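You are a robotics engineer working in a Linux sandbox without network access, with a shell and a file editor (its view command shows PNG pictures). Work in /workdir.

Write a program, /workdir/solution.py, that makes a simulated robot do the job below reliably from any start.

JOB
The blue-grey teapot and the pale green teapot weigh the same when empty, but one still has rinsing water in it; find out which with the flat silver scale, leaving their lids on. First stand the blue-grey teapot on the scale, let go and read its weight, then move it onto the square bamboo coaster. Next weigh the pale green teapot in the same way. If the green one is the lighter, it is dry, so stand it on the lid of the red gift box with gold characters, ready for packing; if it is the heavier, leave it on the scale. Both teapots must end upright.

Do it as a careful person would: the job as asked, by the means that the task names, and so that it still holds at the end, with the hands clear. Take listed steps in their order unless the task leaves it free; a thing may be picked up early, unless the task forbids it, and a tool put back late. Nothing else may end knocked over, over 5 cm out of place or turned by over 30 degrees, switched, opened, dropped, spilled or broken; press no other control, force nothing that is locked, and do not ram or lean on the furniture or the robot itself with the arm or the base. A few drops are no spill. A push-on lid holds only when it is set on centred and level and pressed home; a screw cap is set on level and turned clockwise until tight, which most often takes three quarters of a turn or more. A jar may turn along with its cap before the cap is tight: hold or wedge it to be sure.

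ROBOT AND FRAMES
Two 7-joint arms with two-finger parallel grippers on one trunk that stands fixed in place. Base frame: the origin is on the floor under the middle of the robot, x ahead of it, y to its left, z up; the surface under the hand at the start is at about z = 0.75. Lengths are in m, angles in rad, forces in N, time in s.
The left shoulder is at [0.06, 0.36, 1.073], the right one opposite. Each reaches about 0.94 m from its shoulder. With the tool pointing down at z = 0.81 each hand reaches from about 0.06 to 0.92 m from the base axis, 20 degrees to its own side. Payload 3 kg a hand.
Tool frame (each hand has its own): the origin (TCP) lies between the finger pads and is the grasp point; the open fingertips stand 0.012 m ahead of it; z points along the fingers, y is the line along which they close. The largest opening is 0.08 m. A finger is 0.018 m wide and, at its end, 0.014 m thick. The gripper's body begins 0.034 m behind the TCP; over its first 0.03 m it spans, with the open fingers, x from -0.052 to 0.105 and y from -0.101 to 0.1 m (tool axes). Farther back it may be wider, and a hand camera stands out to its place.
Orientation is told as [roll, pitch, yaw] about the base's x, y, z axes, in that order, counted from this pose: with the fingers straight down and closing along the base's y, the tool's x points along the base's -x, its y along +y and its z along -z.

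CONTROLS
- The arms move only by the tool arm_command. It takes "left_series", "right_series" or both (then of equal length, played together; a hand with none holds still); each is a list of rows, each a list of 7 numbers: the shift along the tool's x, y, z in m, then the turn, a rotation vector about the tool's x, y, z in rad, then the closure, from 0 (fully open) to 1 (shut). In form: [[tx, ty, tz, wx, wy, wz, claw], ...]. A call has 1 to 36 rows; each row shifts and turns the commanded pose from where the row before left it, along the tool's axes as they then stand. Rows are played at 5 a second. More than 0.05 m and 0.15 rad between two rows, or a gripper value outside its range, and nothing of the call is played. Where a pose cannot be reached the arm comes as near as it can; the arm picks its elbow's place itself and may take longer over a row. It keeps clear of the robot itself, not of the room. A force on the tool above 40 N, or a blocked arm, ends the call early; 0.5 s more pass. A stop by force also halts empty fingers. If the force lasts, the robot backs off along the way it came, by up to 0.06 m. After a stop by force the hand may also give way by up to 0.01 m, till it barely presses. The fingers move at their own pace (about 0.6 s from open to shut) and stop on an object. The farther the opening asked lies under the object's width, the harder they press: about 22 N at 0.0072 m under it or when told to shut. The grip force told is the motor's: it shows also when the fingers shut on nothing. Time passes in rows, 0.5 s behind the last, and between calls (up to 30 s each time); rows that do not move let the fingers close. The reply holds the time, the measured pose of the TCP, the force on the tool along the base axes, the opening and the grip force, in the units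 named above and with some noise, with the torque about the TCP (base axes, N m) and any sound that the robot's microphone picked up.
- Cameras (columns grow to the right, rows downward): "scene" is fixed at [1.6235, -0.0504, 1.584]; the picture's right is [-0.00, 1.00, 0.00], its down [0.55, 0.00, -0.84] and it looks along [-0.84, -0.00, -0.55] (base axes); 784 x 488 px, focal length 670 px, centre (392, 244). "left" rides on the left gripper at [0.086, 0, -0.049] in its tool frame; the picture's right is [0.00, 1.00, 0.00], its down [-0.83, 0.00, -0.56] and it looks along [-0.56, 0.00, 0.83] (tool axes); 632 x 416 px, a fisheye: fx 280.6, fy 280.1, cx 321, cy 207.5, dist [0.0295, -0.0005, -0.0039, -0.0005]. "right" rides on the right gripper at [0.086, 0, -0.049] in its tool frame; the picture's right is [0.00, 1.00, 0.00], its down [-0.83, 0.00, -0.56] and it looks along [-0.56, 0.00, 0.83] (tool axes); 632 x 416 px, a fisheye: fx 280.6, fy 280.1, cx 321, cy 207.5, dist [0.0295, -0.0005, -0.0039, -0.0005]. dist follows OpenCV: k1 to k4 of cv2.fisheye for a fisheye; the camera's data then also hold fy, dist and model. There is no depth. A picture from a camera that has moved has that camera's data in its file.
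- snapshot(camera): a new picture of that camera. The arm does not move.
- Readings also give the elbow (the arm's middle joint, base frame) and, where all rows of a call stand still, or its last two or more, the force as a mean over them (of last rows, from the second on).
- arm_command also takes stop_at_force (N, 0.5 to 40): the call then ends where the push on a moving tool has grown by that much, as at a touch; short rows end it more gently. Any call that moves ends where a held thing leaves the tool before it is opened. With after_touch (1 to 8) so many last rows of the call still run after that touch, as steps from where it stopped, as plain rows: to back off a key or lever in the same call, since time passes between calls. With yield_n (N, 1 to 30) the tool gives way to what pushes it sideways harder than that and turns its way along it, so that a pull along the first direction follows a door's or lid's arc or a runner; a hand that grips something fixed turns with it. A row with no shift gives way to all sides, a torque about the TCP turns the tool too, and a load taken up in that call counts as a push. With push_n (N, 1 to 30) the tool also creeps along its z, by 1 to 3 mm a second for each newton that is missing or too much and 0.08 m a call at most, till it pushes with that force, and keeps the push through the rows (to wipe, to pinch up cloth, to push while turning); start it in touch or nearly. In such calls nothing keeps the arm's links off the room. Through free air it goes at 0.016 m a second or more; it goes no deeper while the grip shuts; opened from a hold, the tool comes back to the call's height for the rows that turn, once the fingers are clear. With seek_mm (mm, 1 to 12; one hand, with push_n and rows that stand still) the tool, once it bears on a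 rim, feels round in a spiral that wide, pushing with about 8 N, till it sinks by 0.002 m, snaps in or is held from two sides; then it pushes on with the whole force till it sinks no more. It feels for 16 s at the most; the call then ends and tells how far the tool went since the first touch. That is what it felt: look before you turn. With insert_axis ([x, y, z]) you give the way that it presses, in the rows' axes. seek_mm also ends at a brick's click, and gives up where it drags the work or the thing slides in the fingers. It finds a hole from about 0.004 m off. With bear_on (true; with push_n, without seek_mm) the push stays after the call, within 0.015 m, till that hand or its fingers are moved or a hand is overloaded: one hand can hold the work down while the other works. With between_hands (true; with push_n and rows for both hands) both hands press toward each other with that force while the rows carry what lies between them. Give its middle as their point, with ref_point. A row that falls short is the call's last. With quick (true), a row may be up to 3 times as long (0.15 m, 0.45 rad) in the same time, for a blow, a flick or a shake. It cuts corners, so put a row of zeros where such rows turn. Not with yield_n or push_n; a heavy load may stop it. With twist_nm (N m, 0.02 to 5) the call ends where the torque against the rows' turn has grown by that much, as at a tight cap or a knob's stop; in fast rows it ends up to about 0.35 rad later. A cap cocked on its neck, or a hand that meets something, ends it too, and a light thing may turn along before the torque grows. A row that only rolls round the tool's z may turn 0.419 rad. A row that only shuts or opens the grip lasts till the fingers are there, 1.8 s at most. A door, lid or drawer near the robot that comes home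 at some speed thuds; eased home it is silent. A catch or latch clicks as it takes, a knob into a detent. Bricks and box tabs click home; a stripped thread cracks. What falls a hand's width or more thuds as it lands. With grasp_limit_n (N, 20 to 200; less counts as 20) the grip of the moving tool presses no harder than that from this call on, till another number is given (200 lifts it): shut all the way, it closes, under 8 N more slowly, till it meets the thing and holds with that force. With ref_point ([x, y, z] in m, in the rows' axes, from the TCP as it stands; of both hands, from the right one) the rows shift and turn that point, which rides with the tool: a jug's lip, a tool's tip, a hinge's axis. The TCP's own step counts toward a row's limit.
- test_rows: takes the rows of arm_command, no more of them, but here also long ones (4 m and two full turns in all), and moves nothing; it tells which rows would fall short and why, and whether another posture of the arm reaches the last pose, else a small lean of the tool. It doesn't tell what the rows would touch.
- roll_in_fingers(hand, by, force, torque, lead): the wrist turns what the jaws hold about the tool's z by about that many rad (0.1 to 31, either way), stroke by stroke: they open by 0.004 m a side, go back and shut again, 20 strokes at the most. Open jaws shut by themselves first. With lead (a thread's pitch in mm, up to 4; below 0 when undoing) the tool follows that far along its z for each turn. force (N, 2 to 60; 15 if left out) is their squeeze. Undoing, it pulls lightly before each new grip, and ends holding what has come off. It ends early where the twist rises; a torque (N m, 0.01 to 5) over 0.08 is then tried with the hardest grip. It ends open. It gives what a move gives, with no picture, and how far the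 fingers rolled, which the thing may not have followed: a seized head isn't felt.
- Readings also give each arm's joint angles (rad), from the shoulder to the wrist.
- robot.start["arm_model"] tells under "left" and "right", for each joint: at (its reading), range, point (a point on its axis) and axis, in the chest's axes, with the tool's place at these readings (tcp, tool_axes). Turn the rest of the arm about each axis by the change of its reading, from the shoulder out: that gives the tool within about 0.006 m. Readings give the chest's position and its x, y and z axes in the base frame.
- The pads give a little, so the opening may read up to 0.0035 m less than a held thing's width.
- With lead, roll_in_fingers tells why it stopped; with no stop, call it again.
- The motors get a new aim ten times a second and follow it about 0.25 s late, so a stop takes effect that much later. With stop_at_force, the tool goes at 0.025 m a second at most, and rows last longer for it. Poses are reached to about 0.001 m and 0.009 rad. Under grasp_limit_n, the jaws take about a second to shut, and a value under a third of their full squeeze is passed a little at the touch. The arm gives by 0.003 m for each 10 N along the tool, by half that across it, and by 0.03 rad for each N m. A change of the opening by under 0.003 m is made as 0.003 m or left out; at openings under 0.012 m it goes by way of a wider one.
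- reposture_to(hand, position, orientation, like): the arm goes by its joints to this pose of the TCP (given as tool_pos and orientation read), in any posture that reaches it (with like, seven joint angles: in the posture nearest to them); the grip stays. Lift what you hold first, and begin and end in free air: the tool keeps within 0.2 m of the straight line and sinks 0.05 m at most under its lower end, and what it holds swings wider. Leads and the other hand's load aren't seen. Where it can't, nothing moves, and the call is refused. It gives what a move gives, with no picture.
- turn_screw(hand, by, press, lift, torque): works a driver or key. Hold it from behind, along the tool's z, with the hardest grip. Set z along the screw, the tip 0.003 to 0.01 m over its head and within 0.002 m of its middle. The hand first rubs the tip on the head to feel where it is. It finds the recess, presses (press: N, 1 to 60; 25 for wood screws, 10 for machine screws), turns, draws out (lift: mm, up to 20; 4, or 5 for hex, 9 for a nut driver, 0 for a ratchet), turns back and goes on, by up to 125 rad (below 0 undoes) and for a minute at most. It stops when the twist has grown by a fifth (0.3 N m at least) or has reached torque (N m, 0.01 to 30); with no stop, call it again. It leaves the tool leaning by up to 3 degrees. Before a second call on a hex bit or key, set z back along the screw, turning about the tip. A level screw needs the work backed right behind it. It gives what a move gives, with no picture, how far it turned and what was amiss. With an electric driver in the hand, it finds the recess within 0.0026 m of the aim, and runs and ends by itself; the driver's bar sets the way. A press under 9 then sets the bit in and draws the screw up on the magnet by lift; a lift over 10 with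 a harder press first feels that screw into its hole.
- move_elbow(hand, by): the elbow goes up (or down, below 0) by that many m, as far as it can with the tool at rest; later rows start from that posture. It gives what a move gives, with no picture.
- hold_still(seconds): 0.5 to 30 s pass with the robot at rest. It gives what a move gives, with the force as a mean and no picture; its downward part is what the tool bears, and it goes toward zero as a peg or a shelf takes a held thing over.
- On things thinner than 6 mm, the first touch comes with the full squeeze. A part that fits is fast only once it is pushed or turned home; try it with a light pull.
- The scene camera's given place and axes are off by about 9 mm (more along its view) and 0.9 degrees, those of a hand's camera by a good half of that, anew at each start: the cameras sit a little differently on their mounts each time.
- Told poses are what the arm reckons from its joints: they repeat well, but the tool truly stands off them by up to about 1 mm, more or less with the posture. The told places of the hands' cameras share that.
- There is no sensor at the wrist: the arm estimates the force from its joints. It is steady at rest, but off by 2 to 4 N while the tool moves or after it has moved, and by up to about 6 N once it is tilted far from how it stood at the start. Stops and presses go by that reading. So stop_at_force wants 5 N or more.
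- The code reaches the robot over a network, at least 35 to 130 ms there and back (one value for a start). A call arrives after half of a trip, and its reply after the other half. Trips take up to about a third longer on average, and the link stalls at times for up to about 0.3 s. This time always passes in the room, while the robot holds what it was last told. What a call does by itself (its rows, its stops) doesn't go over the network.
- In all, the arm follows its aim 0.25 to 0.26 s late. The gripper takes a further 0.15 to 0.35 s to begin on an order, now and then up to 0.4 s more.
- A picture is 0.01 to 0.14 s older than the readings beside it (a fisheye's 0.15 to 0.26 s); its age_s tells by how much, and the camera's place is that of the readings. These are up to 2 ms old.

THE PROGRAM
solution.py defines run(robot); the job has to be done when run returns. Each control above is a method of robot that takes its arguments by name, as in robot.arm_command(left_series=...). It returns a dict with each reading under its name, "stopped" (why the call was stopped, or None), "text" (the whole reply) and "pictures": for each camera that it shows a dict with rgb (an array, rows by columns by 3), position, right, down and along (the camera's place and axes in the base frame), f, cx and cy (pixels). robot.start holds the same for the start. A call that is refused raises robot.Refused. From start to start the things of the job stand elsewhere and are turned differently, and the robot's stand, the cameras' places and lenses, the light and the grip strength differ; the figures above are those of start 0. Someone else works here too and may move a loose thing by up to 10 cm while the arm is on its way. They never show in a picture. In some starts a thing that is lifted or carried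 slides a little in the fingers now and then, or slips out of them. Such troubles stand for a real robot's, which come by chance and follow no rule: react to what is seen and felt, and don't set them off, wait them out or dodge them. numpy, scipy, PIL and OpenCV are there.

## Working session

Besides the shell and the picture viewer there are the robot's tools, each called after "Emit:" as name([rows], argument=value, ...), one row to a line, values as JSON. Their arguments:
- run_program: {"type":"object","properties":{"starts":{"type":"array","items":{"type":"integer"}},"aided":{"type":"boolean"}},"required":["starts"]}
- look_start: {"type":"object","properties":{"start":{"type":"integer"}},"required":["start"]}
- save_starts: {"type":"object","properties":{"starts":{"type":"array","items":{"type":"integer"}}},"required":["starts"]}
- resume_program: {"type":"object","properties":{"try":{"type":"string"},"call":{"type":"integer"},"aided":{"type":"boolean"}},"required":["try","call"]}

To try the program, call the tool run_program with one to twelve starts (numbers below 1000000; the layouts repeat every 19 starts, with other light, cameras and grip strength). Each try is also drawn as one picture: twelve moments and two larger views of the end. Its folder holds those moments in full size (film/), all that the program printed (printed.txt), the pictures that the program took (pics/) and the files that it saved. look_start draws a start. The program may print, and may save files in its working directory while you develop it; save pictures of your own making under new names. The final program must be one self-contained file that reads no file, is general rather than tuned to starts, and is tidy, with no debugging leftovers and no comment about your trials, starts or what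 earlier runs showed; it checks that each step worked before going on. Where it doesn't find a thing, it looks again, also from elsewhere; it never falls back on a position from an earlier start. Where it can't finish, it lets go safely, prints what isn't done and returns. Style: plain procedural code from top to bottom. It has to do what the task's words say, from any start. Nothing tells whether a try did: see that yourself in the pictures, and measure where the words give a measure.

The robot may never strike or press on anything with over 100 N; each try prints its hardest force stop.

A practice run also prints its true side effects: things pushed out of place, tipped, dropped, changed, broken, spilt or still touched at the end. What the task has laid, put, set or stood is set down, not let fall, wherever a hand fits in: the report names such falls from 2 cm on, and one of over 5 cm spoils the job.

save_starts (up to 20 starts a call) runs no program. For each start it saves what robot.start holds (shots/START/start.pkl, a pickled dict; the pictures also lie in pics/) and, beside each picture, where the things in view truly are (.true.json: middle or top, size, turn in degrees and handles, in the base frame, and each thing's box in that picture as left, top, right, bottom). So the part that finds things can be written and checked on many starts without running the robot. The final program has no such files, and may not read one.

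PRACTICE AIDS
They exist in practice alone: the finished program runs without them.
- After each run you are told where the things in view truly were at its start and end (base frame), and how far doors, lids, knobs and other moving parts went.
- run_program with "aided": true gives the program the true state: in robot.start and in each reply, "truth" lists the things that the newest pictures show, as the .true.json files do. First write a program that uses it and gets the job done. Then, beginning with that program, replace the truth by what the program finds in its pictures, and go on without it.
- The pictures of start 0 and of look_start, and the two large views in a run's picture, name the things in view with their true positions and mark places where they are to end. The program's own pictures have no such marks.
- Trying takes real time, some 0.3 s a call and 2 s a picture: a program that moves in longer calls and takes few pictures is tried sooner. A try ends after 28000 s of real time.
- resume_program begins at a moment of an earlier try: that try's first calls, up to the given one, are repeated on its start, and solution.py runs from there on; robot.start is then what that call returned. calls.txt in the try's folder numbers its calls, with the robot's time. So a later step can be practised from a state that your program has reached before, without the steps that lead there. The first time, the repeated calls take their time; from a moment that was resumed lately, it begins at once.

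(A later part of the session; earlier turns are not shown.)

Emit:
run_program(starts=[100,101,102,103,104,105,106,107,108,109,110,111])

```text
start 100: the program ran to its end; ended at 339 s after 163 calls; force stops 0; side effects: none; picture: runs/018_start100/film.png
truly, at the start (base frame, m): teapot middle [0.73, 0.119, 0.778], turned -90.0 degrees; tea scale pan top [0.668, 0.27, 0.768], turned -90.0 degrees; bamboo coaster middle [0.411, 0.041, 0.753], turned 153.0 degrees; teapot middle [0.808, -0.24, 0.779], turned -178.0 degrees; small gift box lid middle [0.52, -0.12, 0.837], turned -90.0 degrees; clay teapot lid middle [0.731, -0.087, 0.807], turned -90.0 degrees; teapot lid middle [0.798, -0.24, 0.812], turned -18.0 degrees; small gift box middle [0.52, -0.12, 0.798], turned -90.0 degrees; clay teapot middle [0.741, -0.09, 0.777], turned 164.0 degrees; cork stopper middle [0.76, -0.016, 0.816], turned -90.0 degrees; tea scale tare button middle [0.564, 0.215, 0.769], slid to -0.0 (shut 0.0, open 0.002); tea scale middle [0.65, 0.27, 0.759], turned -90.0 degrees; teaspoon middle [0.595, 0.39, 0.757], turned 0.0 degrees; tea cup middle [0.812, -0.144, 0.767], turned -90.0 degrees; tea caddy middle [0.76, -0.016, 0.782], turned -90.0 degrees; worn gift box lid middle [0.793, -0.402, 0.82], turned -88.0 degrees
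truly, at the end (base frame, m): teapot middle [0.4, 0.039, 0.785], turned 15.0 degrees; tea scale pan top [0.668, 0.27, 0.768], turned -90.0 degrees; bamboo coaster middle [0.411, 0.041, 0.753], turned 153.0 degrees; teapot middle [0.512, -0.121, 0.879], turned 0.0 degrees; small gift box lid middle [0.52, -0.12, 0.837], turned -90.0 degrees; tasting bowl middle [0.59, -0.54, 0.773], turned -90.0 degrees; pressed tea button middle [0.58, -0.405, 0.761], turned -90.0 degrees; tea dish middle [0.58, -0.39, 0.759], turned -90.0 degrees; pressed tea button middle [0.58, -0.375, 0.761], turned -90.0 degrees; teaspoon middle [0.595, 0.39, 0.757], turned 0.0 degrees; teapot lid middle [0.521, -0.121, 0.912], turned 160.0 degrees; tea tin middle [0.705, 0.45, 0.805], turned -90.0 degrees; tea scale tare button middle [0.564, 0.215, 0.769], slid to -0.0 (shut 0.0, open 0.002); tea scale middle [0.65, 0.27, 0.759], turned -90.0 degrees
truly, parts that move: tea scale tare button slides from 0 (shut) to 2 (open) mm: -0 at the start, -0 to -0 on the way, -0 at the end; dial turns from 0 (shut) to 355 (open) degrees: 0 at the start, 0 to 0 on the way, 0 at the end; travel case lid turns from 0 (shut) to 125 (open) degrees: 3.9 at the start, 3.9 to 3.9 on the way, 3.9 at the end
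The blue-grey teapot weighs 199 g.
The pale green teapot weighs 159 g.
The pale green teapot is dry and stands on the gift box.

start 101: the program ran to its end; ended at 400 s after 196 calls; force stops 0; side effects: none; picture: runs/018_start101/film.png
truly, at the start (base frame, m): teapot middle [0.73, 0.119, 0.778], turned -90.0 degrees; tea scale pan top [0.668, 0.27, 0.768], turned -90.0 degrees; bamboo coaster middle [0.295, 0.194, 0.753], turned 172.0 degrees; teapot middle [0.808, -0.24, 0.779], turned -178.0 degrees; small gift box lid middle [0.52, -0.12, 0.837], turned -90.0 degrees; small gift box middle [0.52, -0.12, 0.798], turned -90.0 degrees; clay teapot lid middle [0.731, -0.088, 0.807], turned -90.0 degrees; tea tin middle [0.705, 0.45, 0.805], turned -90.0 degrees; teaspoon middle [0.595, 0.39, 0.757], turned 0.0 degrees; dial middle [0.58, 0.1, 0.798], turned to 0.0 degrees (shut 0.0, open 355.0); clay teapot middle [0.741, -0.09, 0.777], turned 164.0 degrees; cork stopper middle [0.759, -0.017, 0.816], turned -90.0 degrees; tea scale middle [0.65, 0.27, 0.759], turned -90.0 degrees; tea timer middle [0.58, 0.1, 0.767], turned -90.0 degrees; pressed tea button middle [0.58, -0.375, 0.761], turned -90.0 degrees; tea scale tare button middle [0.564, 0.215, 0.769], slid to -0.0 (shut 0.0, open 0.002)
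truly, at the end (base frame, m): teapot middle [0.308, 0.2, 0.785], turned -150.0 degrees; tea scale pan top [0.668, 0.27, 0.768], turned -90.0 degrees; bamboo coaster middle [0.295, 0.194, 0.753], turned 172.0 degrees; teapot middle [0.489, -0.121, 0.879], turned 0.0 degrees; small gift box lid middle [0.52, -0.12, 0.837], turned -90.0 degrees; tasting bowl middle [0.59, -0.54, 0.773], turned -90.0 degrees; pressed tea button middle [0.58, -0.405, 0.761], turned -90.0 degrees; tea dish middle [0.58, -0.39, 0.759], turned -90.0 degrees; pressed tea button middle [0.58, -0.375, 0.761], turned -90.0 degrees; teapot lid middle [0.299, 0.195, 0.817], turned -75.0 degrees; teaspoon middle [0.595, 0.39, 0.757], turned 0.0 degrees; teapot lid middle [0.499, -0.12, 0.912], turned 159.0 degrees; tea tin middle [0.705, 0.45, 0.805], turned -90.0 degrees; tea scale tare button middle [0.564, 0.215, 0.769], slid to -0.0 (shut 0.0, open 0.002); tea scale middle [0.65, 0.27, 0.759], turned -90.0 degrees
truly, parts that move: dial turns from 0 (shut) to 355 (open) degrees: 0 at the start, 0 to 0 on the way, 0 at the end; tea scale tare button slides from 0 (shut) to 2 (open) mm: -0 at the start, -0 to -0 on the way, -0 at the end; travel case lid turns from 0 (shut) to 125 (open) degrees: 3.9 at the start, 3.9 to 3.9 on the way, 3.9 at the end
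The blue-grey teapot weighs 199 g.
The blue-grey teapot slipped out of the fingers.
The blue-grey teapot slipped out of the fingers.
The pale green teapot weighs 159 g.
The pale green teapot is dry and stands on the gift box.

start 102: the program ran to its end; ended at 453 s after 243 calls; force stops 0; side effects: none; picture: runs/018_start102/film.png
truly, at the start (base frame, m): teapot middle [0.73, 0.119, 0.778], turned -90.0 degrees; tea scale pan top [0.668, 0.27, 0.768], turned -90.0 degrees; bamboo coaster middle [0.35, 0.043, 0.753], turned -75.0 degrees; teapot middle [0.808, -0.24, 0.779], turned -178.0 degrees; small gift box lid middle [0.52, -0.12, 0.837], turned -90.0 degrees; small gift box middle [0.52, -0.12, 0.798], turned -90.0 degrees; tea scale tare button middle [0.564, 0.215, 0.769], slid to -0.0 (shut 0.0, open 0.002); clay teapot lid middle [0.731, -0.088, 0.807], turned -90.0 degrees; dial middle [0.58, 0.1, 0.798], turned to 0.0 degrees (shut 0.0, open 355.0); tea scale middle [0.65, 0.27, 0.759], turned -90.0 degrees; teapot lid middle [0.73, 0.11, 0.81], turned -20.0 degrees; clay teapot middle [0.741, -0.09, 0.777], turned 164.0 degrees; cork stopper middle [0.759, -0.017, 0.816], turned -90.0 degrees; tea timer middle [0.58, 0.1, 0.767], turned -90.0 degrees; teaspoon middle [0.595, 0.39, 0.757], turned 0.0 degrees; teapot lid middle [0.798, -0.24, 0.812], turned -18.0 degrees
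truly, at the end (base frame, m): teapot middle [0.352, 0.053, 0.785], turned -90.0 degrees; tea scale pan top [0.668, 0.27, 0.768], turned -90.0 degrees; bamboo coaster middle [0.35, 0.043, 0.753], turned -75.0 degrees; teapot middle [0.504, 0.233, 0.782], turned 1.0 degrees; small gift box lid middle [0.52, -0.12, 0.837], turned -90.0 degrees; tasting bowl middle [0.59, -0.54, 0.773], turned -90.0 degrees; pressed tea button middle [0.58, -0.405, 0.761], turned -90.0 degrees; teapot lid middle [0.494, 0.233, 0.814], turned 149.0 degrees; tea dish middle [0.58, -0.39, 0.759], turned -90.0 degrees; pressed tea button middle [0.58, -0.375, 0.761], turned -90.0 degrees; teaspoon middle [0.595, 0.39, 0.757], turned 0.0 degrees; tea tin middle [0.705, 0.45, 0.805], turned -90.0 degrees; tea scale tare button middle [0.564, 0.215, 0.769], slid to -0.0 (shut 0.0, open 0.002); tea scale middle [0.65, 0.27, 0.759], turned -90.0 degrees
truly, parts that move: tea scale tare button slides from 0 (shut) to 2 (open) mm: -0 at the start, -0 to -0 on the way, -0 at the end; dial turns from 0 (shut) to 355 (open) degrees: 0 at the start, 0 to 0 on the way, 0 at the end; travel case lid turns from 0 (shut) to 125 (open) degrees: 3.9 at the start, 3.9 to 3.9 on the way, 3.9 at the end
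The blue-grey teapot slipped out of the fingers.
The blue-grey teapot weighs 199 g.
The pale green teapot weighs 159 g.
The pale green teapot slipped out of the fingers.
The pale green teapot slipped out of the fingers.
The pale green teapot slipped out of the fingers.
Stopped: I could not get the pale green teapot onto the gift box. Not done: pack it if it is dry; check that the blue-grey teapot is still on the coaster.

start 103: the program ran to its end; ended at 315 s after 145 calls; force stops 0; side effects: none; picture: runs/018_start103/film.png
truly, at the start (base frame, m): teapot middle [0.73, 0.019, 0.778], turned -90.0 degrees; tea scale pan top [0.668, 0.17, 0.768], turned -90.0 degrees; bamboo coaster middle [0.269, -0.04, 0.753], turned 71.0 degrees; teapot middle [0.808, -0.34, 0.779], turned -178.0 degrees; small gift box lid middle [0.52, -0.22, 0.837], turned -90.0 degrees; tea scale tare button middle [0.564, 0.115, 0.769], slid to -0.0 (shut 0.0, open 0.002); tea scale middle [0.65, 0.17, 0.759], turned -90.0 degrees; teaspoon middle [0.595, 0.29, 0.757], turned 0.0 degrees; tea tin middle [0.705, 0.35, 0.805], turned -90.0 degrees; dial middle [0.58, 0.0, 0.798], turned to 0.0 degrees (shut 0.0, open 355.0); tea timer middle [0.58, 0.0, 0.767], turned -90.0 degrees; teapot lid middle [0.73, 0.01, 0.81], turned -19.0 degrees; small gift box middle [0.52, -0.22, 0.798], turned -90.0 degrees; order pad middle [0.822, 0.29, 0.755], turned -88.0 degrees; old order slip middle [0.84, 0.125, 0.75], its own corners [[0.804, 0.196, 0.75], [0.786, 0.067, 0.75], [0.876, 0.054, 0.75], [0.894, 0.183, 0.75]], 100% lying open; clay teapot lid middle [0.731, -0.187, 0.807], turned -90.0 degrees
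truly, at the end (base frame, m): teapot middle [0.282, -0.04, 0.785], turned -165.0 degrees; tea scale pan top [0.668, 0.17, 0.768], turned -90.0 degrees; bamboo coaster middle [0.269, -0.04, 0.753], turned 71.0 degrees; teapot middle [0.515, -0.222, 0.879], turned 15.0 degrees; small gift box lid middle [0.52, -0.22, 0.837], turned -90.0 degrees; teapot lid middle [0.524, -0.22, 0.912], turned 174.0 degrees; pressed tea button middle [0.58, -0.475, 0.761], turned -90.0 degrees; pressed tea button middle [0.58, -0.505, 0.761], turned -90.0 degrees; tea dish middle [0.58, -0.49, 0.759], turned -90.0 degrees; tasting bowl middle [0.59, -0.64, 0.773], turned -90.0 degrees; small gift box middle [0.52, -0.22, 0.798], turned -90.0 degrees; teaspoon middle [0.595, 0.29, 0.757], turned 0.0 degrees; tea tin middle [0.705, 0.35, 0.805], turned -90.0 degrees
truly, parts that move: tea scale tare button slides from 0 (shut) to 2 (open) mm: -0 at the start, -0 to -0 on the way, -0 at the end; dial turns from 0 (shut) to 355 (open) degrees: 0 at the start, 0 to 0 on the way, 0 at the end; travel case lid turns from 0 (shut) to 125 (open) degrees: 3.9 at the start, 3.9 to 3.9 on the way, 3.9 at the end
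The blue-grey teapot weighs 199 g.
The pale green teapot weighs 159 g.
The pale green teapot is dry and stands on the gift box.

start 104: the program ran to its end; ended at 339 s after 165 calls; force stops 0; side effects: none; picture: runs/018_start104/film.png
truly, at the start (base frame, m): teapot middle [0.73, 0.119, 0.778], turned -90.0 degrees; tea scale pan top [0.668, 0.27, 0.768], turned -90.0 degrees; bamboo coaster middle [0.375, 0.052, 0.753], turned 18.0 degrees; teapot middle [0.808, -0.24, 0.779], turned -178.0 degrees; small gift box lid middle [0.52, -0.12, 0.837], turned -90.0 degrees; small gift box middle [0.52, -0.12, 0.798], turned -90.0 degrees; clay teapot lid middle [0.731, -0.088, 0.807], turned -90.0 degrees; dial middle [0.58, 0.1, 0.798], turned to 0.0 degrees (shut 0.0, open 355.0); tea scale tare button middle [0.564, 0.215, 0.769], slid to -0.0 (shut 0.0, open 0.002); clay teapot middle [0.741, -0.09, 0.777], turned 164.0 degrees; cork stopper middle [0.759, -0.017, 0.816], turned -90.0 degrees; tea timer middle [0.58, 0.1, 0.767], turned -90.0 degrees; tea scale middle [0.65, 0.27, 0.759], turned -90.0 degrees; pressed tea button middle [0.58, -0.375, 0.761], turned -90.0 degrees; tea caddy middle [0.759, -0.017, 0.782], turned -90.0 degrees; teapot lid middle [0.798, -0.24, 0.812], turned -18.0 degrees
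truly, at the end (base frame, m): teapot middle [0.364, 0.064, 0.785], turned -45.0 degrees; tea scale pan top [0.668, 0.27, 0.768], turned -90.0 degrees; bamboo coaster middle [0.375, 0.052, 0.753], turned 18.0 degrees; teapot middle [0.509, -0.12, 0.879], turned 0.0 degrees; small gift box lid middle [0.52, -0.12, 0.837], turned -90.0 degrees; tasting bowl middle [0.59, -0.54, 0.773], turned -90.0 degrees; pressed tea button middle [0.58, -0.405, 0.761], turned -90.0 degrees; tea dish middle [0.58, -0.39, 0.759], turned -90.0 degrees; pressed tea button middle [0.58, -0.375, 0.761], turned -90.0 degrees; teaspoon middle [0.595, 0.39, 0.757], turned 0.0 degrees; teapot lid middle [0.52, -0.12, 0.912], turned 159.0 degrees; tea tin middle [0.705, 0.45, 0.805], turned -90.0 degrees; tea scale tare button middle [0.564, 0.215, 0.769], slid to -0.0 (shut 0.0, open 0.002); tea scale middle [0.65, 0.27, 0.759], turned -90.0 degrees
truly, parts that move: dial turns from 0 (shut) to 355 (open) degrees: 0 at the start, 0 to 0 on the way, 0 at the end; tea scale tare button slides from 0 (shut) to 2 (open) mm: -0 at the start, -0 to -0 on the way, -0 at the end; travel case lid turns from 0 (shut) to 125 (open) degrees: 3.9 at the start, 3.9 to 3.9 on the way, 3.9 at the end
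The blue-grey teapot weighs 199 g.
The pale green teapot weighs 159 g.
The pale green teapot is dry and stands on the gift box.

start 105: the program ran to its end; ended at 336 s after 163 calls; force stops 0; side effects: none; picture: runs/018_start105/film.png
truly, at the start (base frame, m): teapot middle [0.73, 0.119, 0.778], turned -90.0 degrees; tea scale pan top [0.668, 0.27, 0.768], turned -90.0 degrees; bamboo coaster middle [0.429, 0.246, 0.753], turned -148.0 degrees; teapot middle [0.808, -0.24, 0.779], turned -178.0 degrees; small gift box lid middle [0.52, -0.12, 0.837], turned -90.0 degrees; tea scale tare button middle [0.564, 0.215, 0.769], slid to -0.0 (shut 0.0, open 0.002); teapot lid middle [0.798, -0.24, 0.812], turned -18.0 degrees; dial middle [0.58, 0.1, 0.798], turned to 0.0 degrees (shut 0.0, open 355.0); clay teapot lid middle [0.731, -0.088, 0.807], turned -90.0 degrees; tea scale middle [0.65, 0.27, 0.759], turned -90.0 degrees; tea timer middle [0.58, 0.1, 0.767], turned -90.0 degrees; worn gift box lid middle [0.793, -0.403, 0.82], turned -88.0 degrees; teaspoon middle [0.595, 0.39, 0.757], turned 0.0 degrees; clay teapot middle [0.741, -0.09, 0.777], turned 164.0 degrees; cork stopper middle [0.759, -0.017, 0.816], turned -90.0 degrees; small gift box middle [0.52, -0.12, 0.798], turned -90.0 degrees
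truly, at the end (base frame, m): teapot middle [0.416, 0.245, 0.785], turned 0.0 degrees; tea scale pan top [0.668, 0.27, 0.768], turned -90.0 degrees; bamboo coaster middle [0.429, 0.246, 0.753], turned -148.0 degrees; teapot middle [0.511, -0.12, 0.879], turned 0.0 degrees; small gift box lid middle [0.52, -0.12, 0.837], turned -90.0 degrees; teapot lid middle [0.426, 0.245, 0.817], turned 71.0 degrees; tasting bowl middle [0.59, -0.54, 0.773], turned -90.0 degrees; pressed tea button middle [0.58, -0.405, 0.761], turned -90.0 degrees; tea dish middle [0.58, -0.39, 0.759], turned -90.0 degrees; pressed tea button middle [0.58, -0.375, 0.761], turned -90.0 degrees; teaspoon middle [0.595, 0.39, 0.757], turned 0.0 degrees; teapot lid middle [0.52, -0.119, 0.912], turned 160.0 degrees; tea tin middle [0.705, 0.45, 0.805], turned -90.0 degrees; tea scale tare button middle [0.564, 0.215, 0.769], slid to -0.0 (shut 0.0, open 0.002); tea scale middle [0.65, 0.27, 0.759], turned -90.0 degrees
truly, parts that move: tea scale tare button slides from 0 (shut) to 2 (open) mm: -0 at the start, -0 to -0 on the way, -0 at the end; dial turns from 0 (shut) to 355 (open) degrees: 0 at the start, 0 to 0 on the way, 0 at the end; travel case lid turns from 0 (shut) to 125 (open) degrees: 3.9 at the start, 3.9 to 3.9 on the way, 3.9 at the end
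The blue-grey teapot weighs 199 g.
The pale green teapot weighs 159 g.
The pale green teapot is dry and stands on the gift box.

start 106: the program ran to its end; ended at 289 s after 141 calls; force stops 0; side effects: none; picture: runs/018_start106/film.png
truly, at the start (base frame, m): teapot middle [0.73, 0.069, 0.778], turned -90.0 degrees; tea scale pan top [0.668, 0.22, 0.768], turned -90.0 degrees; bamboo coaster middle [0.408, 0.256, 0.753], turned -173.0 degrees; teapot middle [0.808, -0.29, 0.779], turned -178.0 degrees; small gift box lid middle [0.52, -0.17, 0.837], turned -90.0 degrees; tea tin middle [0.705, 0.4, 0.805], turned -90.0 degrees; teaspoon middle [0.595, 0.34, 0.757], turned 0.0 degrees; tea scale middle [0.65, 0.22, 0.759], turned -90.0 degrees; tea scale tare button middle [0.564, 0.165, 0.769], slid to -0.0 (shut 0.0, open 0.002); clay teapot lid middle [0.731, -0.138, 0.807], turned -90.0 degrees; cork stopper middle [0.759, -0.067, 0.816], turned -90.0 degrees; clay teapot middle [0.741, -0.14, 0.777], turned 164.0 degrees; order pad middle [0.822, 0.34, 0.755], turned -88.0 degrees; teapot lid middle [0.798, -0.29, 0.812], turned -18.0 degrees; small gift box middle [0.52, -0.17, 0.798], turned -90.0 degrees; tea caddy middle [0.759, -0.067, 0.782], turned -90.0 degrees
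truly, at the end (base frame, m): teapot middle [0.4, 0.258, 0.785], turned -15.0 degrees; tea scale pan top [0.668, 0.22, 0.768], turned -90.0 degrees; bamboo coaster middle [0.408, 0.256, 0.753], turned -173.0 degrees; teapot middle [0.51, -0.173, 0.879], turned 15.0 degrees; small gift box lid middle [0.52, -0.17, 0.837], turned -90.0 degrees; teapot lid middle [0.409, 0.255, 0.817], turned 55.0 degrees; pressed tea button middle [0.58, -0.455, 0.761], turned -90.0 degrees; pressed tea button middle [0.58, -0.425, 0.761], turned -90.0 degrees; tea dish middle [0.58, -0.44, 0.759], turned -90.0 degrees; tasting bowl middle [0.59, -0.59, 0.773], turned -90.0 degrees; teapot lid middle [0.519, -0.17, 0.912], turned 175.0 degrees; teaspoon middle [0.595, 0.34, 0.757], turned 0.0 degrees; tea tin middle [0.705, 0.4, 0.805], turned -90.0 degrees; small gift box middle [0.52, -0.17, 0.798], turned -90.0 degrees
truly, parts that move: tea scale tare button slides from 0 (shut) to 2 (open) mm: -0 at the start, -0 to -0 on the way, -0 at the end; dial turns from 0 (shut) to 355 (open) degrees: 0 at the start, 0 to 0 on the way, 0 at the end; travel case lid turns from 0 (shut) to 125 (open) degrees: 3.9 at the start, 3.9 to 3.9 on the way, 3.9 at the end
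The blue-grey teapot weighs 199 g.
The pale green teapot weighs 159 g.
The pale green teapot is dry and stands on the gift box.

start 107: the program ran to its end; ended at 302 s after 142 calls; force stops 0; side effects: none; picture: runs/018_start107/film.png
truly, at the start (base frame, m): teapot middle [0.73, 0.019, 0.778], turned -90.0 degrees; tea scale pan top [0.668, 0.17, 0.768], turned -90.0 degrees; bamboo coaster middle [0.268, 0.037, 0.753], turned 118.0 degrees; teapot middle [0.808, -0.34, 0.779], turned -178.0 degrees; small gift box lid middle [0.52, -0.22, 0.837], turned -90.0 degrees; tea scale tare button middle [0.564, 0.115, 0.769], slid to -0.0 (shut 0.0, open 0.002); small gift box middle [0.52, -0.22, 0.798], turned -90.0 degrees; clay teapot lid middle [0.731, -0.188, 0.807], turned -90.0 degrees; tea scale middle [0.65, 0.17, 0.759], turned -90.0 degrees; teaspoon middle [0.595, 0.29, 0.757], turned 0.0 degrees; cork stopper middle [0.759, -0.117, 0.816], turned -90.0 degrees; dial middle [0.58, 0.0, 0.798], turned to 0.0 degrees (shut 0.0, open 355.0); clay teapot middle [0.741, -0.19, 0.777], turned 164.0 degrees; tea tin middle [0.705, 0.35, 0.805], turned -90.0 degrees; tea timer middle [0.58, 0.0, 0.767], turned -90.0 degrees; tea caddy middle [0.759, -0.117, 0.782], turned -90.0 degrees
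truly, at the end (base frame, m): teapot middle [0.28, 0.038, 0.785], turned -180.0 degrees; tea scale pan top [0.668, 0.17, 0.768], turned -90.0 degrees; bamboo coaster middle [0.268, 0.037, 0.753], turned 118.0 degrees; teapot middle [0.515, -0.222, 0.879], turned 15.0 degrees; small gift box lid middle [0.52, -0.22, 0.837], turned -90.0 degrees; teapot lid middle [0.524, -0.219, 0.912], turned 175.0 degrees; pressed tea button middle [0.58, -0.475, 0.761], turned -90.0 degrees; pressed tea button middle [0.58, -0.505, 0.761], turned -90.0 degrees; tea dish middle [0.58, -0.49, 0.759], turned -90.0 degrees; tasting bowl middle [0.59, -0.64, 0.773], turned -90.0 degrees; small gift box middle [0.52, -0.22, 0.798], turned -90.0 degrees; teaspoon middle [0.595, 0.29, 0.757], turned 0.0 degrees; tea tin middle [0.705, 0.35, 0.805], turned -90.0 degrees
truly, parts that move: tea scale tare button slides from 0 (shut) to 2 (open) mm: -0 at the start, -0 to -0 on the way, -0 at the end; dial turns from 0 (shut) to 355 (open) degrees: 0 at the start, 0 to 0 on the way, 0 at the end; travel case lid turns from 0 (shut) to 125 (open) degrees: 3.9 at the start, 3.9 to 3.9 on the way, 3.9 at the end
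The blue-grey teapot weighs 199 g.
The pale green teapot weighs 159 g.
The pale green teapot is dry and stands on the gift box.

start 108: the program ran to its end; ended at 343 s after 165 calls; force stops 0; side effects: none; picture: runs/018_start108/film.png
truly, at the start (base frame, m): teapot middle [0.78, 0.069, 0.778], turned -90.0 degrees; tea scale pan top [0.718, 0.22, 0.768], turned -90.0 degrees; bamboo coaster middle [0.351, 0.205, 0.753], turned -179.0 degrees; teapot middle [0.858, -0.29, 0.779], turned -178.0 degrees; small gift box lid middle [0.57, -0.17, 0.837], turned -90.0 degrees; small gift box middle [0.57, -0.17, 0.798], turned -90.0 degrees; tea scale tare button middle [0.614, 0.165, 0.769], slid to -0.0 (shut 0.0, open 0.002); tea scale middle [0.7, 0.22, 0.759], turned -90.0 degrees; teaspoon middle [0.645, 0.34, 0.757], turned 0.0 degrees; dial middle [0.63, 0.05, 0.798], turned to 0.0 degrees (shut 0.0, open 355.0); clay teapot lid middle [0.781, -0.138, 0.807], turned -90.0 degrees; tea tin middle [0.755, 0.4, 0.805], turned -90.0 degrees; tea timer middle [0.63, 0.05, 0.767], turned -90.0 degrees; clay teapot middle [0.791, -0.14, 0.777], turned 164.0 degrees; cork stopper middle [0.809, -0.067, 0.816], turned -90.0 degrees; teapot lid middle [0.848, -0.29, 0.812], turned -18.0 degrees
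truly, at the end (base frame, m): teapot middle [0.357, 0.213, 0.785], turned -135.0 degrees; tea scale pan top [0.718, 0.22, 0.768], turned -90.0 degrees; bamboo coaster middle [0.351, 0.205, 0.753], turned -179.0 degrees; teapot middle [0.557, -0.17, 0.879], turned 0.0 degrees; small gift box lid middle [0.57, -0.17, 0.837], turned -90.0 degrees; teapot lid middle [0.35, 0.206, 0.817], turned -66.0 degrees; pressed tea button middle [0.63, -0.455, 0.761], turned -90.0 degrees; pressed tea button middle [0.63, -0.425, 0.761], turned -90.0 degrees; tea dish middle [0.63, -0.44, 0.759], turned -90.0 degrees; teapot lid middle [0.567, -0.169, 0.912], turned 159.0 degrees; tasting bowl middle [0.64, -0.59, 0.773], turned -90.0 degrees; teaspoon middle [0.645, 0.34, 0.757], turned 0.0 degrees
truly, parts that move: tea scale tare button slides from 0 (shut) to 2 (open) mm: -0 at the start, -0 to -0 on the way, -0 at the end; dial turns from 0 (shut) to 355 (open) degrees: 0 at the start, 0 to 0 on the way, 0 at the end; travel case lid turns from 0 (shut) to 125 (open) degrees: 3.9 at the start, 3.9 to 3.9 on the way, 3.9 at the end
The blue-grey teapot weighs 199 g.
The pale green teapot weighs 159 g.
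The pale green teapot is dry and stands on the gift box.

start 109: the program ran to its end; ended at 279 s after 139 calls; force stops 0; side effects: none; picture: runs/018_start109/film.png
truly, at the start (base frame, m): teapot middle [0.73, 0.069, 0.778], turned -90.0 degrees; tea scale pan top [0.668, 0.22, 0.768], turned -90.0 degrees; bamboo coaster middle [0.423, 0.274, 0.753], turned -112.0 degrees; teapot middle [0.808, -0.29, 0.779], turned -178.0 degrees; small gift box lid middle [0.52, -0.17, 0.837], turned -90.0 degrees; tea scale tare button middle [0.564, 0.165, 0.769], slid to -0.0 (shut 0.0, open 0.002); tea scale middle [0.65, 0.22, 0.759], turned -90.0 degrees; clay teapot lid middle [0.731, -0.138, 0.807], turned -90.0 degrees; small gift box middle [0.52, -0.17, 0.798], turned -90.0 degrees; dial middle [0.58, 0.05, 0.798], turned to 0.0 degrees (shut 0.0, open 355.0); teaspoon middle [0.595, 0.34, 0.757], turned 0.0 degrees; cork stopper middle [0.759, -0.067, 0.816], turned -90.0 degrees; clay teapot middle [0.741, -0.14, 0.777], turned 164.0 degrees; tea tin middle [0.705, 0.4, 0.805], turned -90.0 degrees; tea timer middle [0.58, 0.05, 0.767], turned -90.0 degrees; teapot lid middle [0.798, -0.29, 0.812], turned -18.0 degrees
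truly, at the end (base frame, m): teapot middle [0.412, 0.27, 0.785], turned 0.0 degrees; tea scale pan top [0.668, 0.22, 0.768], turned -90.0 degrees; bamboo coaster middle [0.423, 0.274, 0.753], turned -111.0 degrees; teapot middle [0.512, -0.172, 0.879], turned 15.0 degrees; small gift box lid middle [0.52, -0.17, 0.837], turned -90.0 degrees; teapot lid middle [0.421, 0.27, 0.817], turned 71.0 degrees; pressed tea button middle [0.58, -0.455, 0.761], turned -90.0 degrees; pressed tea button middle [0.58, -0.425, 0.761], turned -90.0 degrees; tea dish middle [0.58, -0.44, 0.759], turned -90.0 degrees; tasting bowl middle [0.59, -0.59, 0.773], turned -90.0 degrees; teapot lid middle [0.521, -0.17, 0.912], turned 175.0 degrees; teaspoon middle [0.595, 0.34, 0.757], turned 0.0 degrees; tea tin middle [0.705, 0.4, 0.805], turned -90.0 degrees; small gift box middle [0.52, -0.17, 0.798], turned -90.0 degrees
truly, parts that move: tea scale tare button slides from 0 (shut) to 2 (open) mm: -0 at the start, -0 to -0 on the way, -0 at the end; dial turns from 0 (shut) to 355 (open) degrees: 0 at the start, 0 to 0 on the way, 0 at the end; travel case lid turns from 0 (shut) to 125 (open) degrees: 3.9 at the start, 3.9 to 3.9 on the way, 3.9 at the end
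The blue-grey teapot weighs 199 g.
The pale green teapot weighs 159 g.
The pale green teapot is dry and stands on the gift box.

start 110: the program ran to its end; ended at 360 s after 168 calls; force stops 0; side effects: none; picture: runs/018_start110/film.png
truly, at the start (base frame, m): teapot middle [0.78, 0.069, 0.778], turned -90.0 degrees; tea scale pan top [0.718, 0.22, 0.768], turned -90.0 degrees; bamboo coaster middle [0.402, -0.141, 0.753], turned 141.0 degrees; teapot middle [0.858, -0.29, 0.779], turned -178.0 degrees; small gift box lid middle [0.57, -0.17, 0.837], turned -90.0 degrees; tea scale tare button middle [0.614, 0.165, 0.769], slid to -0.0 (shut 0.0, open 0.002); tea scale middle [0.7, 0.22, 0.759], turned -90.0 degrees; dial middle [0.63, 0.05, 0.798], turned to 0.0 degrees (shut 0.0, open 355.0); small gift box middle [0.57, -0.17, 0.798], turned -90.0 degrees; pressed tea button middle [0.63, -0.425, 0.761], turned -90.0 degrees; teapot lid middle [0.78, 0.06, 0.81], turned -20.0 degrees; teapot lid middle [0.848, -0.29, 0.812], turned -18.0 degrees; tea dish middle [0.63, -0.44, 0.759], turned -90.0 degrees; pressed tea button middle [0.63, -0.455, 0.761], turned -90.0 degrees; clay teapot lid middle [0.781, -0.138, 0.807], turned -90.0 degrees; teaspoon middle [0.645, 0.34, 0.757], turned 0.0 degrees
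truly, at the end (base frame, m): teapot middle [0.403, -0.13, 0.785], turned -90.0 degrees; tea scale pan top [0.718, 0.22, 0.768], turned -90.0 degrees; bamboo coaster middle [0.402, -0.141, 0.753], turned 141.0 degrees; teapot middle [0.56, -0.17, 0.879], turned 0.0 degrees; small gift box lid middle [0.57, -0.17, 0.837], turned -90.0 degrees; pressed tea button middle [0.63, -0.455, 0.761], turned -90.0 degrees; pressed tea button middle [0.63, -0.425, 0.761], turned -90.0 degrees; tea dish middle [0.63, -0.44, 0.759], turned -90.0 degrees; teapot lid middle [0.569, -0.171, 0.912], turned 160.0 degrees; tasting bowl middle [0.64, -0.59, 0.773], turned -90.0 degrees; teapot lid middle [0.402, -0.137, 0.817], turned -22.0 degrees; teaspoon middle [0.645, 0.34, 0.757], turned 0.0 degrees
truly, parts that move: tea scale tare button slides from 0 (shut) to 2 (open) mm: -0 at the start, -0 to -0 on the way, -0 at the end; dial turns from 0 (shut) to 355 (open) degrees: 0 at the start, 0 to 0 on the way, 0 at the end; travel case lid turns from 0 (shut) to 125 (open) degrees: 3.9 at the start, 3.9 to 3.9 on the way, 3.9 at the end
The blue-grey teapot weighs 199 g.
The pale green teapot weighs 159 g.
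The pale green teapot is dry and stands on the gift box.

start 111: the program ran to its end; ended at 370 s after 169 calls; force stops 0; side effects: none; picture: runs/018_start111/film.png
truly, at the start (base frame, m): teapot middle [0.73, 0.119, 0.778], turned -90.0 degrees; tea scale pan top [0.668, 0.27, 0.768], turned -90.0 degrees; bamboo coaster middle [0.322, -0.073, 0.753], turned -175.0 degrees; teapot middle [0.808, -0.24, 0.779], turned -178.0 degrees; small gift box lid middle [0.52, -0.12, 0.837], turned -90.0 degrees; teapot lid middle [0.798, -0.24, 0.812], turned -18.0 degrees; worn gift box lid middle [0.793, -0.402, 0.82], turned -88.0 degrees; pressed tea button middle [0.58, -0.375, 0.761], turned -90.0 degrees; tea dish middle [0.58, -0.39, 0.759], turned -90.0 degrees; pressed tea button middle [0.58, -0.405, 0.761], turned -90.0 degrees; clay teapot lid middle [0.731, -0.087, 0.807], turned -90.0 degrees; small gift box middle [0.52, -0.12, 0.798], turned -90.0 degrees; clay teapot middle [0.741, -0.09, 0.777], turned 164.0 degrees; worn gift box middle [0.793, -0.402, 0.789], turned -88.0 degrees; tea cup middle [0.812, -0.144, 0.767], turned -90.0 degrees; cork stopper middle [0.76, -0.016, 0.816], turned -90.0 degrees
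truly, at the end (base frame, m): teapot middle [0.335, -0.073, 0.785], turned 180.0 degrees; tea scale pan top [0.668, 0.27, 0.768], turned -90.0 degrees; bamboo coaster middle [0.322, -0.073, 0.753], turned -175.0 degrees; teapot middle [0.507, -0.12, 0.879], turned 0.0 degrees; small gift box lid middle [0.52, -0.12, 0.837], turned -90.0 degrees; tasting bowl middle [0.59, -0.54, 0.773], turned -90.0 degrees; pressed tea button middle [0.58, -0.405, 0.761], turned -90.0 degrees; tea dish middle [0.58, -0.39, 0.759], turned -90.0 degrees; pressed tea button middle [0.58, -0.375, 0.761], turned -90.0 degrees; teaspoon middle [0.595, 0.39, 0.757], turned 0.0 degrees; teapot lid middle [0.516, -0.12, 0.912], turned 159.0 degrees; tea tin middle [0.705, 0.45, 0.805], turned -90.0 degrees; tea scale tare button middle [0.564, 0.215, 0.769], slid to -0.0 (shut 0.0, open 0.002); tea scale middle [0.65, 0.27, 0.759], turned -90.0 degrees
truly, parts that move: tea scale tare button slides from 0 (shut) to 2 (open) mm: -0 at the start, -0 to -0 on the way, -0 at the end; dial turns from 0 (shut) to 355 (open) degrees: 0 at the start, 0 to 0 on the way, 0 at the end; travel case lid turns from 0 (shut) to 125 (open) degrees: 3.9 at the start, 3.9 to 3.9 on the way, 3.9 at the end
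The blue-grey teapot weighs 199 g.
The pale green teapot weighs 159 g.
The pale green teapot is dry and stands on the gift box.
```

```bash
cd /workdir; python summ.py '018_start101' '018_start102'; grep -n "pale green" runs/018_start102/out.txt | head -1; awk '$1>270' runs/018_start102/out.txt | cut -c1-210
```

```text
018_start101 s101 c65 b66 s107 P79 
  plan[l t0.00 scale] g70 w0.009 L0.860 s90 tilt0 P80 s98 s114 =199 s93 =199 c67 P82 
  plan[l t0.00 coaster] g75 w0.009 L0.849 SLIP@121.0 tilt0 P57 
  plan[l t0.00 coaster] g44 w0.009 L0.849 SLIP@147.8 tilt0 P54 
  plan[l t0.00 coaster] g41 w0.009 L0.849 c49 tilt0 P58 c14 s110 P65 
  plan[r t0.03 None] g53 w0.009 L0.934 tilt0 P69 
  plan[l t0.00 scale] P62 
  plan[l t0.00 scale] g48 w0.009 L0.861 s91 tilt0 P67 s95 s107 =159 s89 =159 b81 P69 
  plan[l t0.00 gift box] g58 w0.009 L0.945 b53 L0.945 b52 tilt0 P72 b65 P54 c15 cpu29
018_start102 s98 c52 b63 s96 P86 
  plan[l t0.00 scale] g67 w0.0092 L0.860 SLIP@66.9 tilt0 P66 
  plan[l t0.00 scale] g62 w0.0092 L0.860 s84 tilt0 P74 s92 s87 =199 s87 =199 c68 P74 
  plan[l t0.00 coaster] g65 w0.0092 L0.849 c60 tilt0 P64 c12 s99 P65 
  plan[r t0.03 None] g61 w0.0092 L0.935 tilt0 P79 
  plan[l t0.00 scale] P78 
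  plan[l t0.00 scale] g59 w0.0092 L0.862 s84 tilt0 P78 s84 s79 =159 s79 =159 b72 P76 
  plan[l t0.00 gift box] g63 w0.0092 L0.944 SLIP@330.4 tilt0 P64 
  plan[l t0.00 gift box] g50 w0.0092 L0.945 SLIP@357.7 tilt0 P50 
  plan[l t0.00 gift box] g44 w0.0092 L0.944 SLIP@384.8 tilt0 P28 
  plan[l t0.00 gift box] g11 MISS P24 P29 
  plan[l t0.00 gift box] g08 MISS P25 
  plan[l t0.00 gift box] g08 MISS P25 
  plan[l t0.00 gift box] g07 MISS P25 
  plan[l t0.00 gift box] g07 MISS P26 
  plan[l t0.00 gift box] g08 MISS P25 
  plan[l t0.00 gift box] g08 MISS cpu34
10:  28.3    handle_turn ((view:left view:left view:left view:right view:right view:right) pale green teapot [ 0.8025 -0.2425  0.75  ]) -> (0.035 0.136)
 272.5    move left [0.6135 0.2695 0.8624] at [0.6125, 0.2695, 0.8631] w 0.0092 F [-0.7, 2.5, -2.9]  
 273.6    find_place ((view:left) scale [0.665  0.2695 0.768 ] 0.110) -> ([0.6485 0.2695 0.768 ] 0.000 0.841)
 279.1    move left [0.6126 0.2693 0.785 ] at [0.613, 0.2695, 0.8253] w 0.0092 F [1.3, 0.8, -0.6] stopped in row 18 (left hand): the force on the tool changed by as muc 
 280.7    move left [0.6126 0.2693 0.785 ] at [0.6128, 0.269, 0.8204] w 0.0092 F [0.4, 0.9, 1.7] stopped in row 5 (left hand): the force on the tool changed by as much 
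 282.5    opening 0.028 0.0281 0.2 [0.6129, 0.269, 0.8205]
 282.5    carry  -> None
 289.8    find_pot (view:left pale green teapot [0.6644 0.269  0.768 ] 0.130) -> ([0.6659 0.269  0.768 ] 0.782)
 289.8    handle_turn ((view:left) pale green teapot [0.6659 0.269  0.768 ] -3.142) -> (3.142 0.274)
 289.8    find_place ((view:left) scale [0.6665 0.2695 0.768 ] 0.100) -> ([0.65   0.2695 0.768 ] 0.000 0.838)
 289.8    put_pot  -> left
 294.1    find_place ((view:left) scale [0.65   0.2695 0.768 ] 0.100) -> ([0.65   0.2695 0.768 ] 0.000 0.794)
 294.1    read_display (view:left) -> 159
 297.9    find_place ((view:left) scale [0.65   0.2695 0.768 ] 0.100) -> ([0.65   0.2695 0.768 ] 0.000 0.790)
 297.9    read_display (view:left) -> 159
 305.9    find_place ((view:right) gift box [ 0.52 -0.12  0.85] 0.110) -> ([ 0.52 -0.12  0.85] 0.000 0.720)
 305.9 > put_pot (pale green teapot gift box)
 313.9    find_pot (view:left pale green teapot [0.6659 0.269  0.768 ] 0.130) -> ([0.6659 0.2685 0.768 ] 0.765)
 313.9    handle_turn ((view:left) pale green teapot [0.6659 0.2685 0.768 ] 3.142) -> (3.142 0.255)
 313.9    plan_carry (left pale green teapot gift box) -> (left [0.6144 0.2685 0.82   3.1416 0.    ] [ 0.4685 -0.12    0.902   3.1416  0.    ] gift box)
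 313.9 > take_handle (left pale green teapot [0.6144 0.2685 0.82   3.1416 0.    ])
 317.6    find_pot (view:left pale green teapot [0.6659 0.2685 0.768 ] 0.005) -> ([0.6654 0.269  0.768 ] 0.631)
 317.6    handle_turn ((view:left) pale green teapot [0.6654 0.269  0.768 ]) -> (3.142 0.215)
 324.2    move left [0.6141 0.2688 0.832 ] at [0.6147, 0.2696, 0.8327] w 0.0276 F [-0.4, -0.3, 2.6]  
 326.6    move left [0.6141 0.2688 0.82  ] at [0.614, 0.269, 0.8204] w 0.0276 F [0.4, -0.4, 1.1]  
 328.4    opening 0.0 0.0092 30.9 [0.614, 0.2689, 0.8203]
 328.4    take_handle  -> True
 328.4 > carry (left pale green teapot [ 0.4685 -0.12    0.902   3.1416  0.    ] gift box)
 328.4    way top 0.944 len 0.62
 330.4    move left [ 0.4685 -0.12    0.9443] at [0.602, 0.2676, 0.8388] w 0.0 F [2.0, 1.1, -0.6] stopped in row 7 (left hand): the held thing left the tool; the comman 
 333.0    carry  -> None
 335.0    move left [0.6021 0.2676 0.89  ] at [0.602, 0.2676, 0.8894] w 0.0 F [-0.5, 0.3, 1.7]  
 337.1    opening 0.08 0.0796 0.0 [0.602, 0.2677, 0.8895]
 340.0    find_pot (view:left pale green teapot [0.6536 0.2678 0.768 ] 0.130) -> ([0.6606 0.2693 0.768 ] 0.644)
 340.0    handle_turn ((view:left) pale green teapot [0.6606 0.2693 0.768 ] -3.138) -> (3.142 0.281)
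 340.0    plan_carry (left pale green teapot gift box) -> (left [0.6091 0.2693 0.82   3.1416 0.    ] [ 0.4685 -0.12    0.902   3.1416  0.    ] gift box)
 340.0 > take_handle (left pale green teapot [0.6091 0.2693 0.82   3.1416 0.    ])
 343.5    find_pot (view:left pale green teapot [0.6606 0.2693 0.768 ] 0.005) -> ([0.6601 0.2693 0.768 ] 0.500)
 343.5    handle_turn ((view:left) pale green teapot [0.6601 0.2693 0.768 ]) -> (3.159 0.235)
 350.2    move left [0.6088 0.2693 0.832 ] at [0.6086, 0.2697, 0.8314] w 0.0278 F [1.0, 2.3, 4.5]  
 352.6    move left [0.6088 0.2693 0.82  ] at [0.6088, 0.2698, 0.8209] w 0.0278 F [1.0, 1.1, 3.2]  
 354.4    opening 0.0 0.0092 31.7 [0.6088, 0.2698, 0.8209]
 354.4    take_handle  -> True
 354.4 > carry (left pale green teapot [ 0.4685 -0.12    0.902   3.1416  0.    ] gift box)
 354.4    way top 0.945 len 0.60
 357.7    move left [ 0.4685 -0.12    0.9449] at [0.5185, 0.2477, 0.8398] w 0.0 F [-0.3, 1.0, 1.3] stopped in row 13 (left hand): the held thing left the tool; the comma 
 360.2    carry  -> None
 362.2    move left [0.5185 0.2476 0.89  ] at [0.5179, 0.2476, 0.8899] w 0.0 F [-0.1, 2.2, 1.3]  
 364.2    opening 0.08 0.08 0.2 [0.518, 0.2475, 0.8899]
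 367.1    find_pot (view:left pale green teapot [0.57   0.2475 0.768 ] 0.130) -> ([0.596  0.2585 0.768 ] 0.498)
 367.1    handle_turn ((view:left) pale green teapot [0.596  0.2585 0.768 ] None) -> (3.142 0.279)
 367.1    plan_carry (left pale green teapot gift box) -> (left [0.5445 0.2585 0.82   3.1416 0.    ] [ 0.4685 -0.12    0.902   3.1416  0.    ] gift box)
 367.1 > take_handle (left pale green teapot [0.5445 0.2585 0.82   3.1416 0.    ])
 370.6    find_pot (view:left pale green teapot [0.596  0.2585 0.768 ] 0.005) -> ([0.596  0.2585 0.768 ] 0.435)
 370.6    handle_turn ((view:left) pale green teapot [0.596  0.2585 0.768 ]) -> (3.142 0.253)
 377.5    move left [0.5445 0.2585 0.832 ] at [0.5444, 0.2585, 0.8318] w 0.0276 F [0.3, -0.6, -0.1]  
 379.9    move left [0.5445 0.2585 0.82  ] at [0.5448, 0.2584, 0.8202] w 0.0276 F [-0.3, -0.2, 0.9]  
 381.7    opening 0.0 0.0092 31.4 [0.5449, 0.2585, 0.8203]
 381.7    take_handle  -> True
 381.7 > carry (left pale green teapot [ 0.4685 -0.12    0.902   3.1416  0.    ] gift box)
 381.7    way top 0.944 len 0.55
 384.8    move left [ 0.4685 -0.12    0.9443] at [0.4638, 0.2167, 0.8393] w 0.0 F [0.0, 0.7, 1.0] stopped in row 12 (left hand): the held thing left the tool; the comma 
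 387.4    carry  -> None
 389.4    move left [0.4639 0.2167 0.89  ] at [0.4636, 0.2169, 0.8897] w 0.0 F [-2.6, 1.1, 0.2]  
 391.5    opening 0.08 0.0796 0.1 [0.4639, 0.2165, 0.8901]
 394.4    find_pot (view:left pale green teapot [0.5154 0.2167 0.75  ] 0.130) -> ([0.5024 0.2337 0.75  ] 0.280)
 394.4    handle_turn ((view:left) pale green teapot [0.5024 0.2337 0.75  ] None) -> (0.768 0.134)
 394.4    plan_carry (left pale green teapot gift box) -> (left [0.5394 0.2695 0.802  0.7679 0.    ] [ 0.5564 -0.0836  0.902   0.7854  0.    ] gift box)
 394.4 > take_handle (left pale green teapot [0.5394 0.2695 0.802  0.7679 0.    ])
 401.2    find_pot (view:left pale green teapot [0.5024 0.2337 0.75  ] 0.005) -> ([0.4829 0.2332 0.75  ] 0.106)
 401.2    take_handle  -> False
 404.1    find_pot (view:left pale green teapot [0.5024 0.2337 0.75  ] 0.130) -> ([0.4944 0.2302 0.75  ] 0.236)
 408.4    find_pot (view:left pale green teapot [0.5024 0.2337 0.75  ] 0.130) -> ([0.4979 0.2297 0.75  ] 0.288)
 408.4    handle_turn ((view:left) pale green teapot [0.4979 0.2297 0.75  ] 0.768) -> (0.436 0.048)
 408.4    plan_carry (left pale green teapot gift box) -> (left [0.5446 0.2515 0.802  0.4363 0.    ] [ 0.5646 -0.0943  0.902   0.5236  0.    ] gift box)
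 408.4 > take_handle (left pale green teapot [0.5446 0.2515 0.802  0.4363 0.    ])
 413.2    find_pot (view:left pale green teapot [0.4979 0.2297 0.75  ] 0.005) -> ([0.4834 0.2252 0.75  ] 0.076)
 413.2    take_handle  -> False
 416.2    find_pot (view:left pale green teapot [0.4979 0.2297 0.75  ] 0.130) -> ([0.4939 0.2317 0.75  ] 0.248)
 416.2    handle_turn ((view:left) pale green teapot [0.4939 0.2317 0.75  ] 0.436) -> (0.454 0.075)
 416.2    plan_carry (left pale green teapot gift box) -> (left [0.5402 0.2543 0.802  0.4538 0.    ] [ 0.5646 -0.0943  0.902   0.5236  0.    ] gift box)
 416.2 > take_handle (left pale green teapot [0.5402 0.2543 0.802  0.4538 0.    ])
 419.7    find_pot (view:left pale green teapot [0.4939 0.2317 0.75  ] 0.005) -> ([0.4839 0.2237 0.75  ] 0.080)
 419.7    take_handle  -> False
 422.7    find_pot (view:left pale green teapot [0.4939 0.2317 0.75  ] 0.130) -> ([0.4939 0.2312 0.75  ] 0.247)
 422.7    handle_turn ((view:left) pale green teapot [0.4939 0.2312 0.75  ] 0.454) -> (6.056 0.078)
 422.7    plan_carry (left pale green teapot gift box) -> (left [0.5441 0.2196 0.802  6.0563 0.    ] [ 0.5697 -0.1333  0.902   6.0214  0.    ] gift box)
 422.7 > take_handle (left pale green teapot [0.5441 0.2196 0.802  6.0563 0.    ])
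 427.0    find_pot (view:left pale green teapot [0.4939 0.2312 0.75  ] 0.005) -> ([0.4819 0.2297 0.75  ] 0.066)
 427.0    take_handle  -> False
 430.0    find_pot (view:left pale green teapot [0.4939 0.2312 0.75  ] 0.130) -> ([0.4934 0.2337 0.75  ] 0.247)
 430.0    handle_turn ((view:left) pale green teapot [0.4934 0.2337 0.75  ] 6.056) -> (0.175 0.056)
 430.0    plan_carry (left pale green teapot gift box) -> (left [0.5441 0.2426 0.802  0.1745 0.    ] [ 0.5697 -0.1067  0.902   0.2618  0.    ] gift box)
 430.0 > take_handle (left pale green teapot [0.5441 0.2426 0.802  0.1745 0.    ])
 433.8    find_pot (view:left pale green teapot [0.4934 0.2337 0.75  ] 0.005) -> ([0.4824 0.2267 0.75  ] 0.073)
 433.8    take_handle  -> False
 436.9    find_pot (view:left pale green teapot [0.4934 0.2337 0.75  ] 0.130) -> ([0.4934 0.2322 0.75  ] 0.257)
 436.9    handle_turn ((view:left) pale green teapot [0.4934 0.2322 0.75  ] 0.175) -> (0.122 0.067)
 436.9    plan_carry (left pale green teapot gift box) -> (left [0.5445 0.2385 0.802  0.1222 0.    ] [ 0.5715 -0.12    0.902   0.      0.    ] gift box)
 436.9 > take_handle (left pale green teapot [0.5445 0.2385 0.802  0.1222 0.    ])
 440.5    find_pot (view:left pale green teapot [0.4934 0.2322 0.75  ] 0.005) -> ([0.5244 0.2522 0.75  ] 0.079)
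 440.5    take_handle  -> False
 443.5    find_pot (view:left pale green teapot [0.4934 0.2322 0.75  ] 0.130) -> ([0.4934 0.2322 0.75  ] 0.249)
 443.5    handle_turn ((view:left) pale green teapot [0.4934 0.2322 0.75  ] 0.122) -> (0.192 0.060)
 443.5    plan_carry (left pale green teapot gift box) -> (left [0.544 0.242 0.802 0.192 0.   ] [ 0.5697 -0.1067  0.902   0.2618  0.    ] gift box)
 443.5 > take_handle (left pale green teapot [0.544 0.242 0.802 0.192 0.   ])
 447.3    find_pot (view:left pale green teapot [0.4934 0.2322 0.75  ] 0.005) -> ([0.4824 0.2267 0.75  ] 0.080)
 447.3    take_handle  -> False
 453.3 cpu 34.976012555
```

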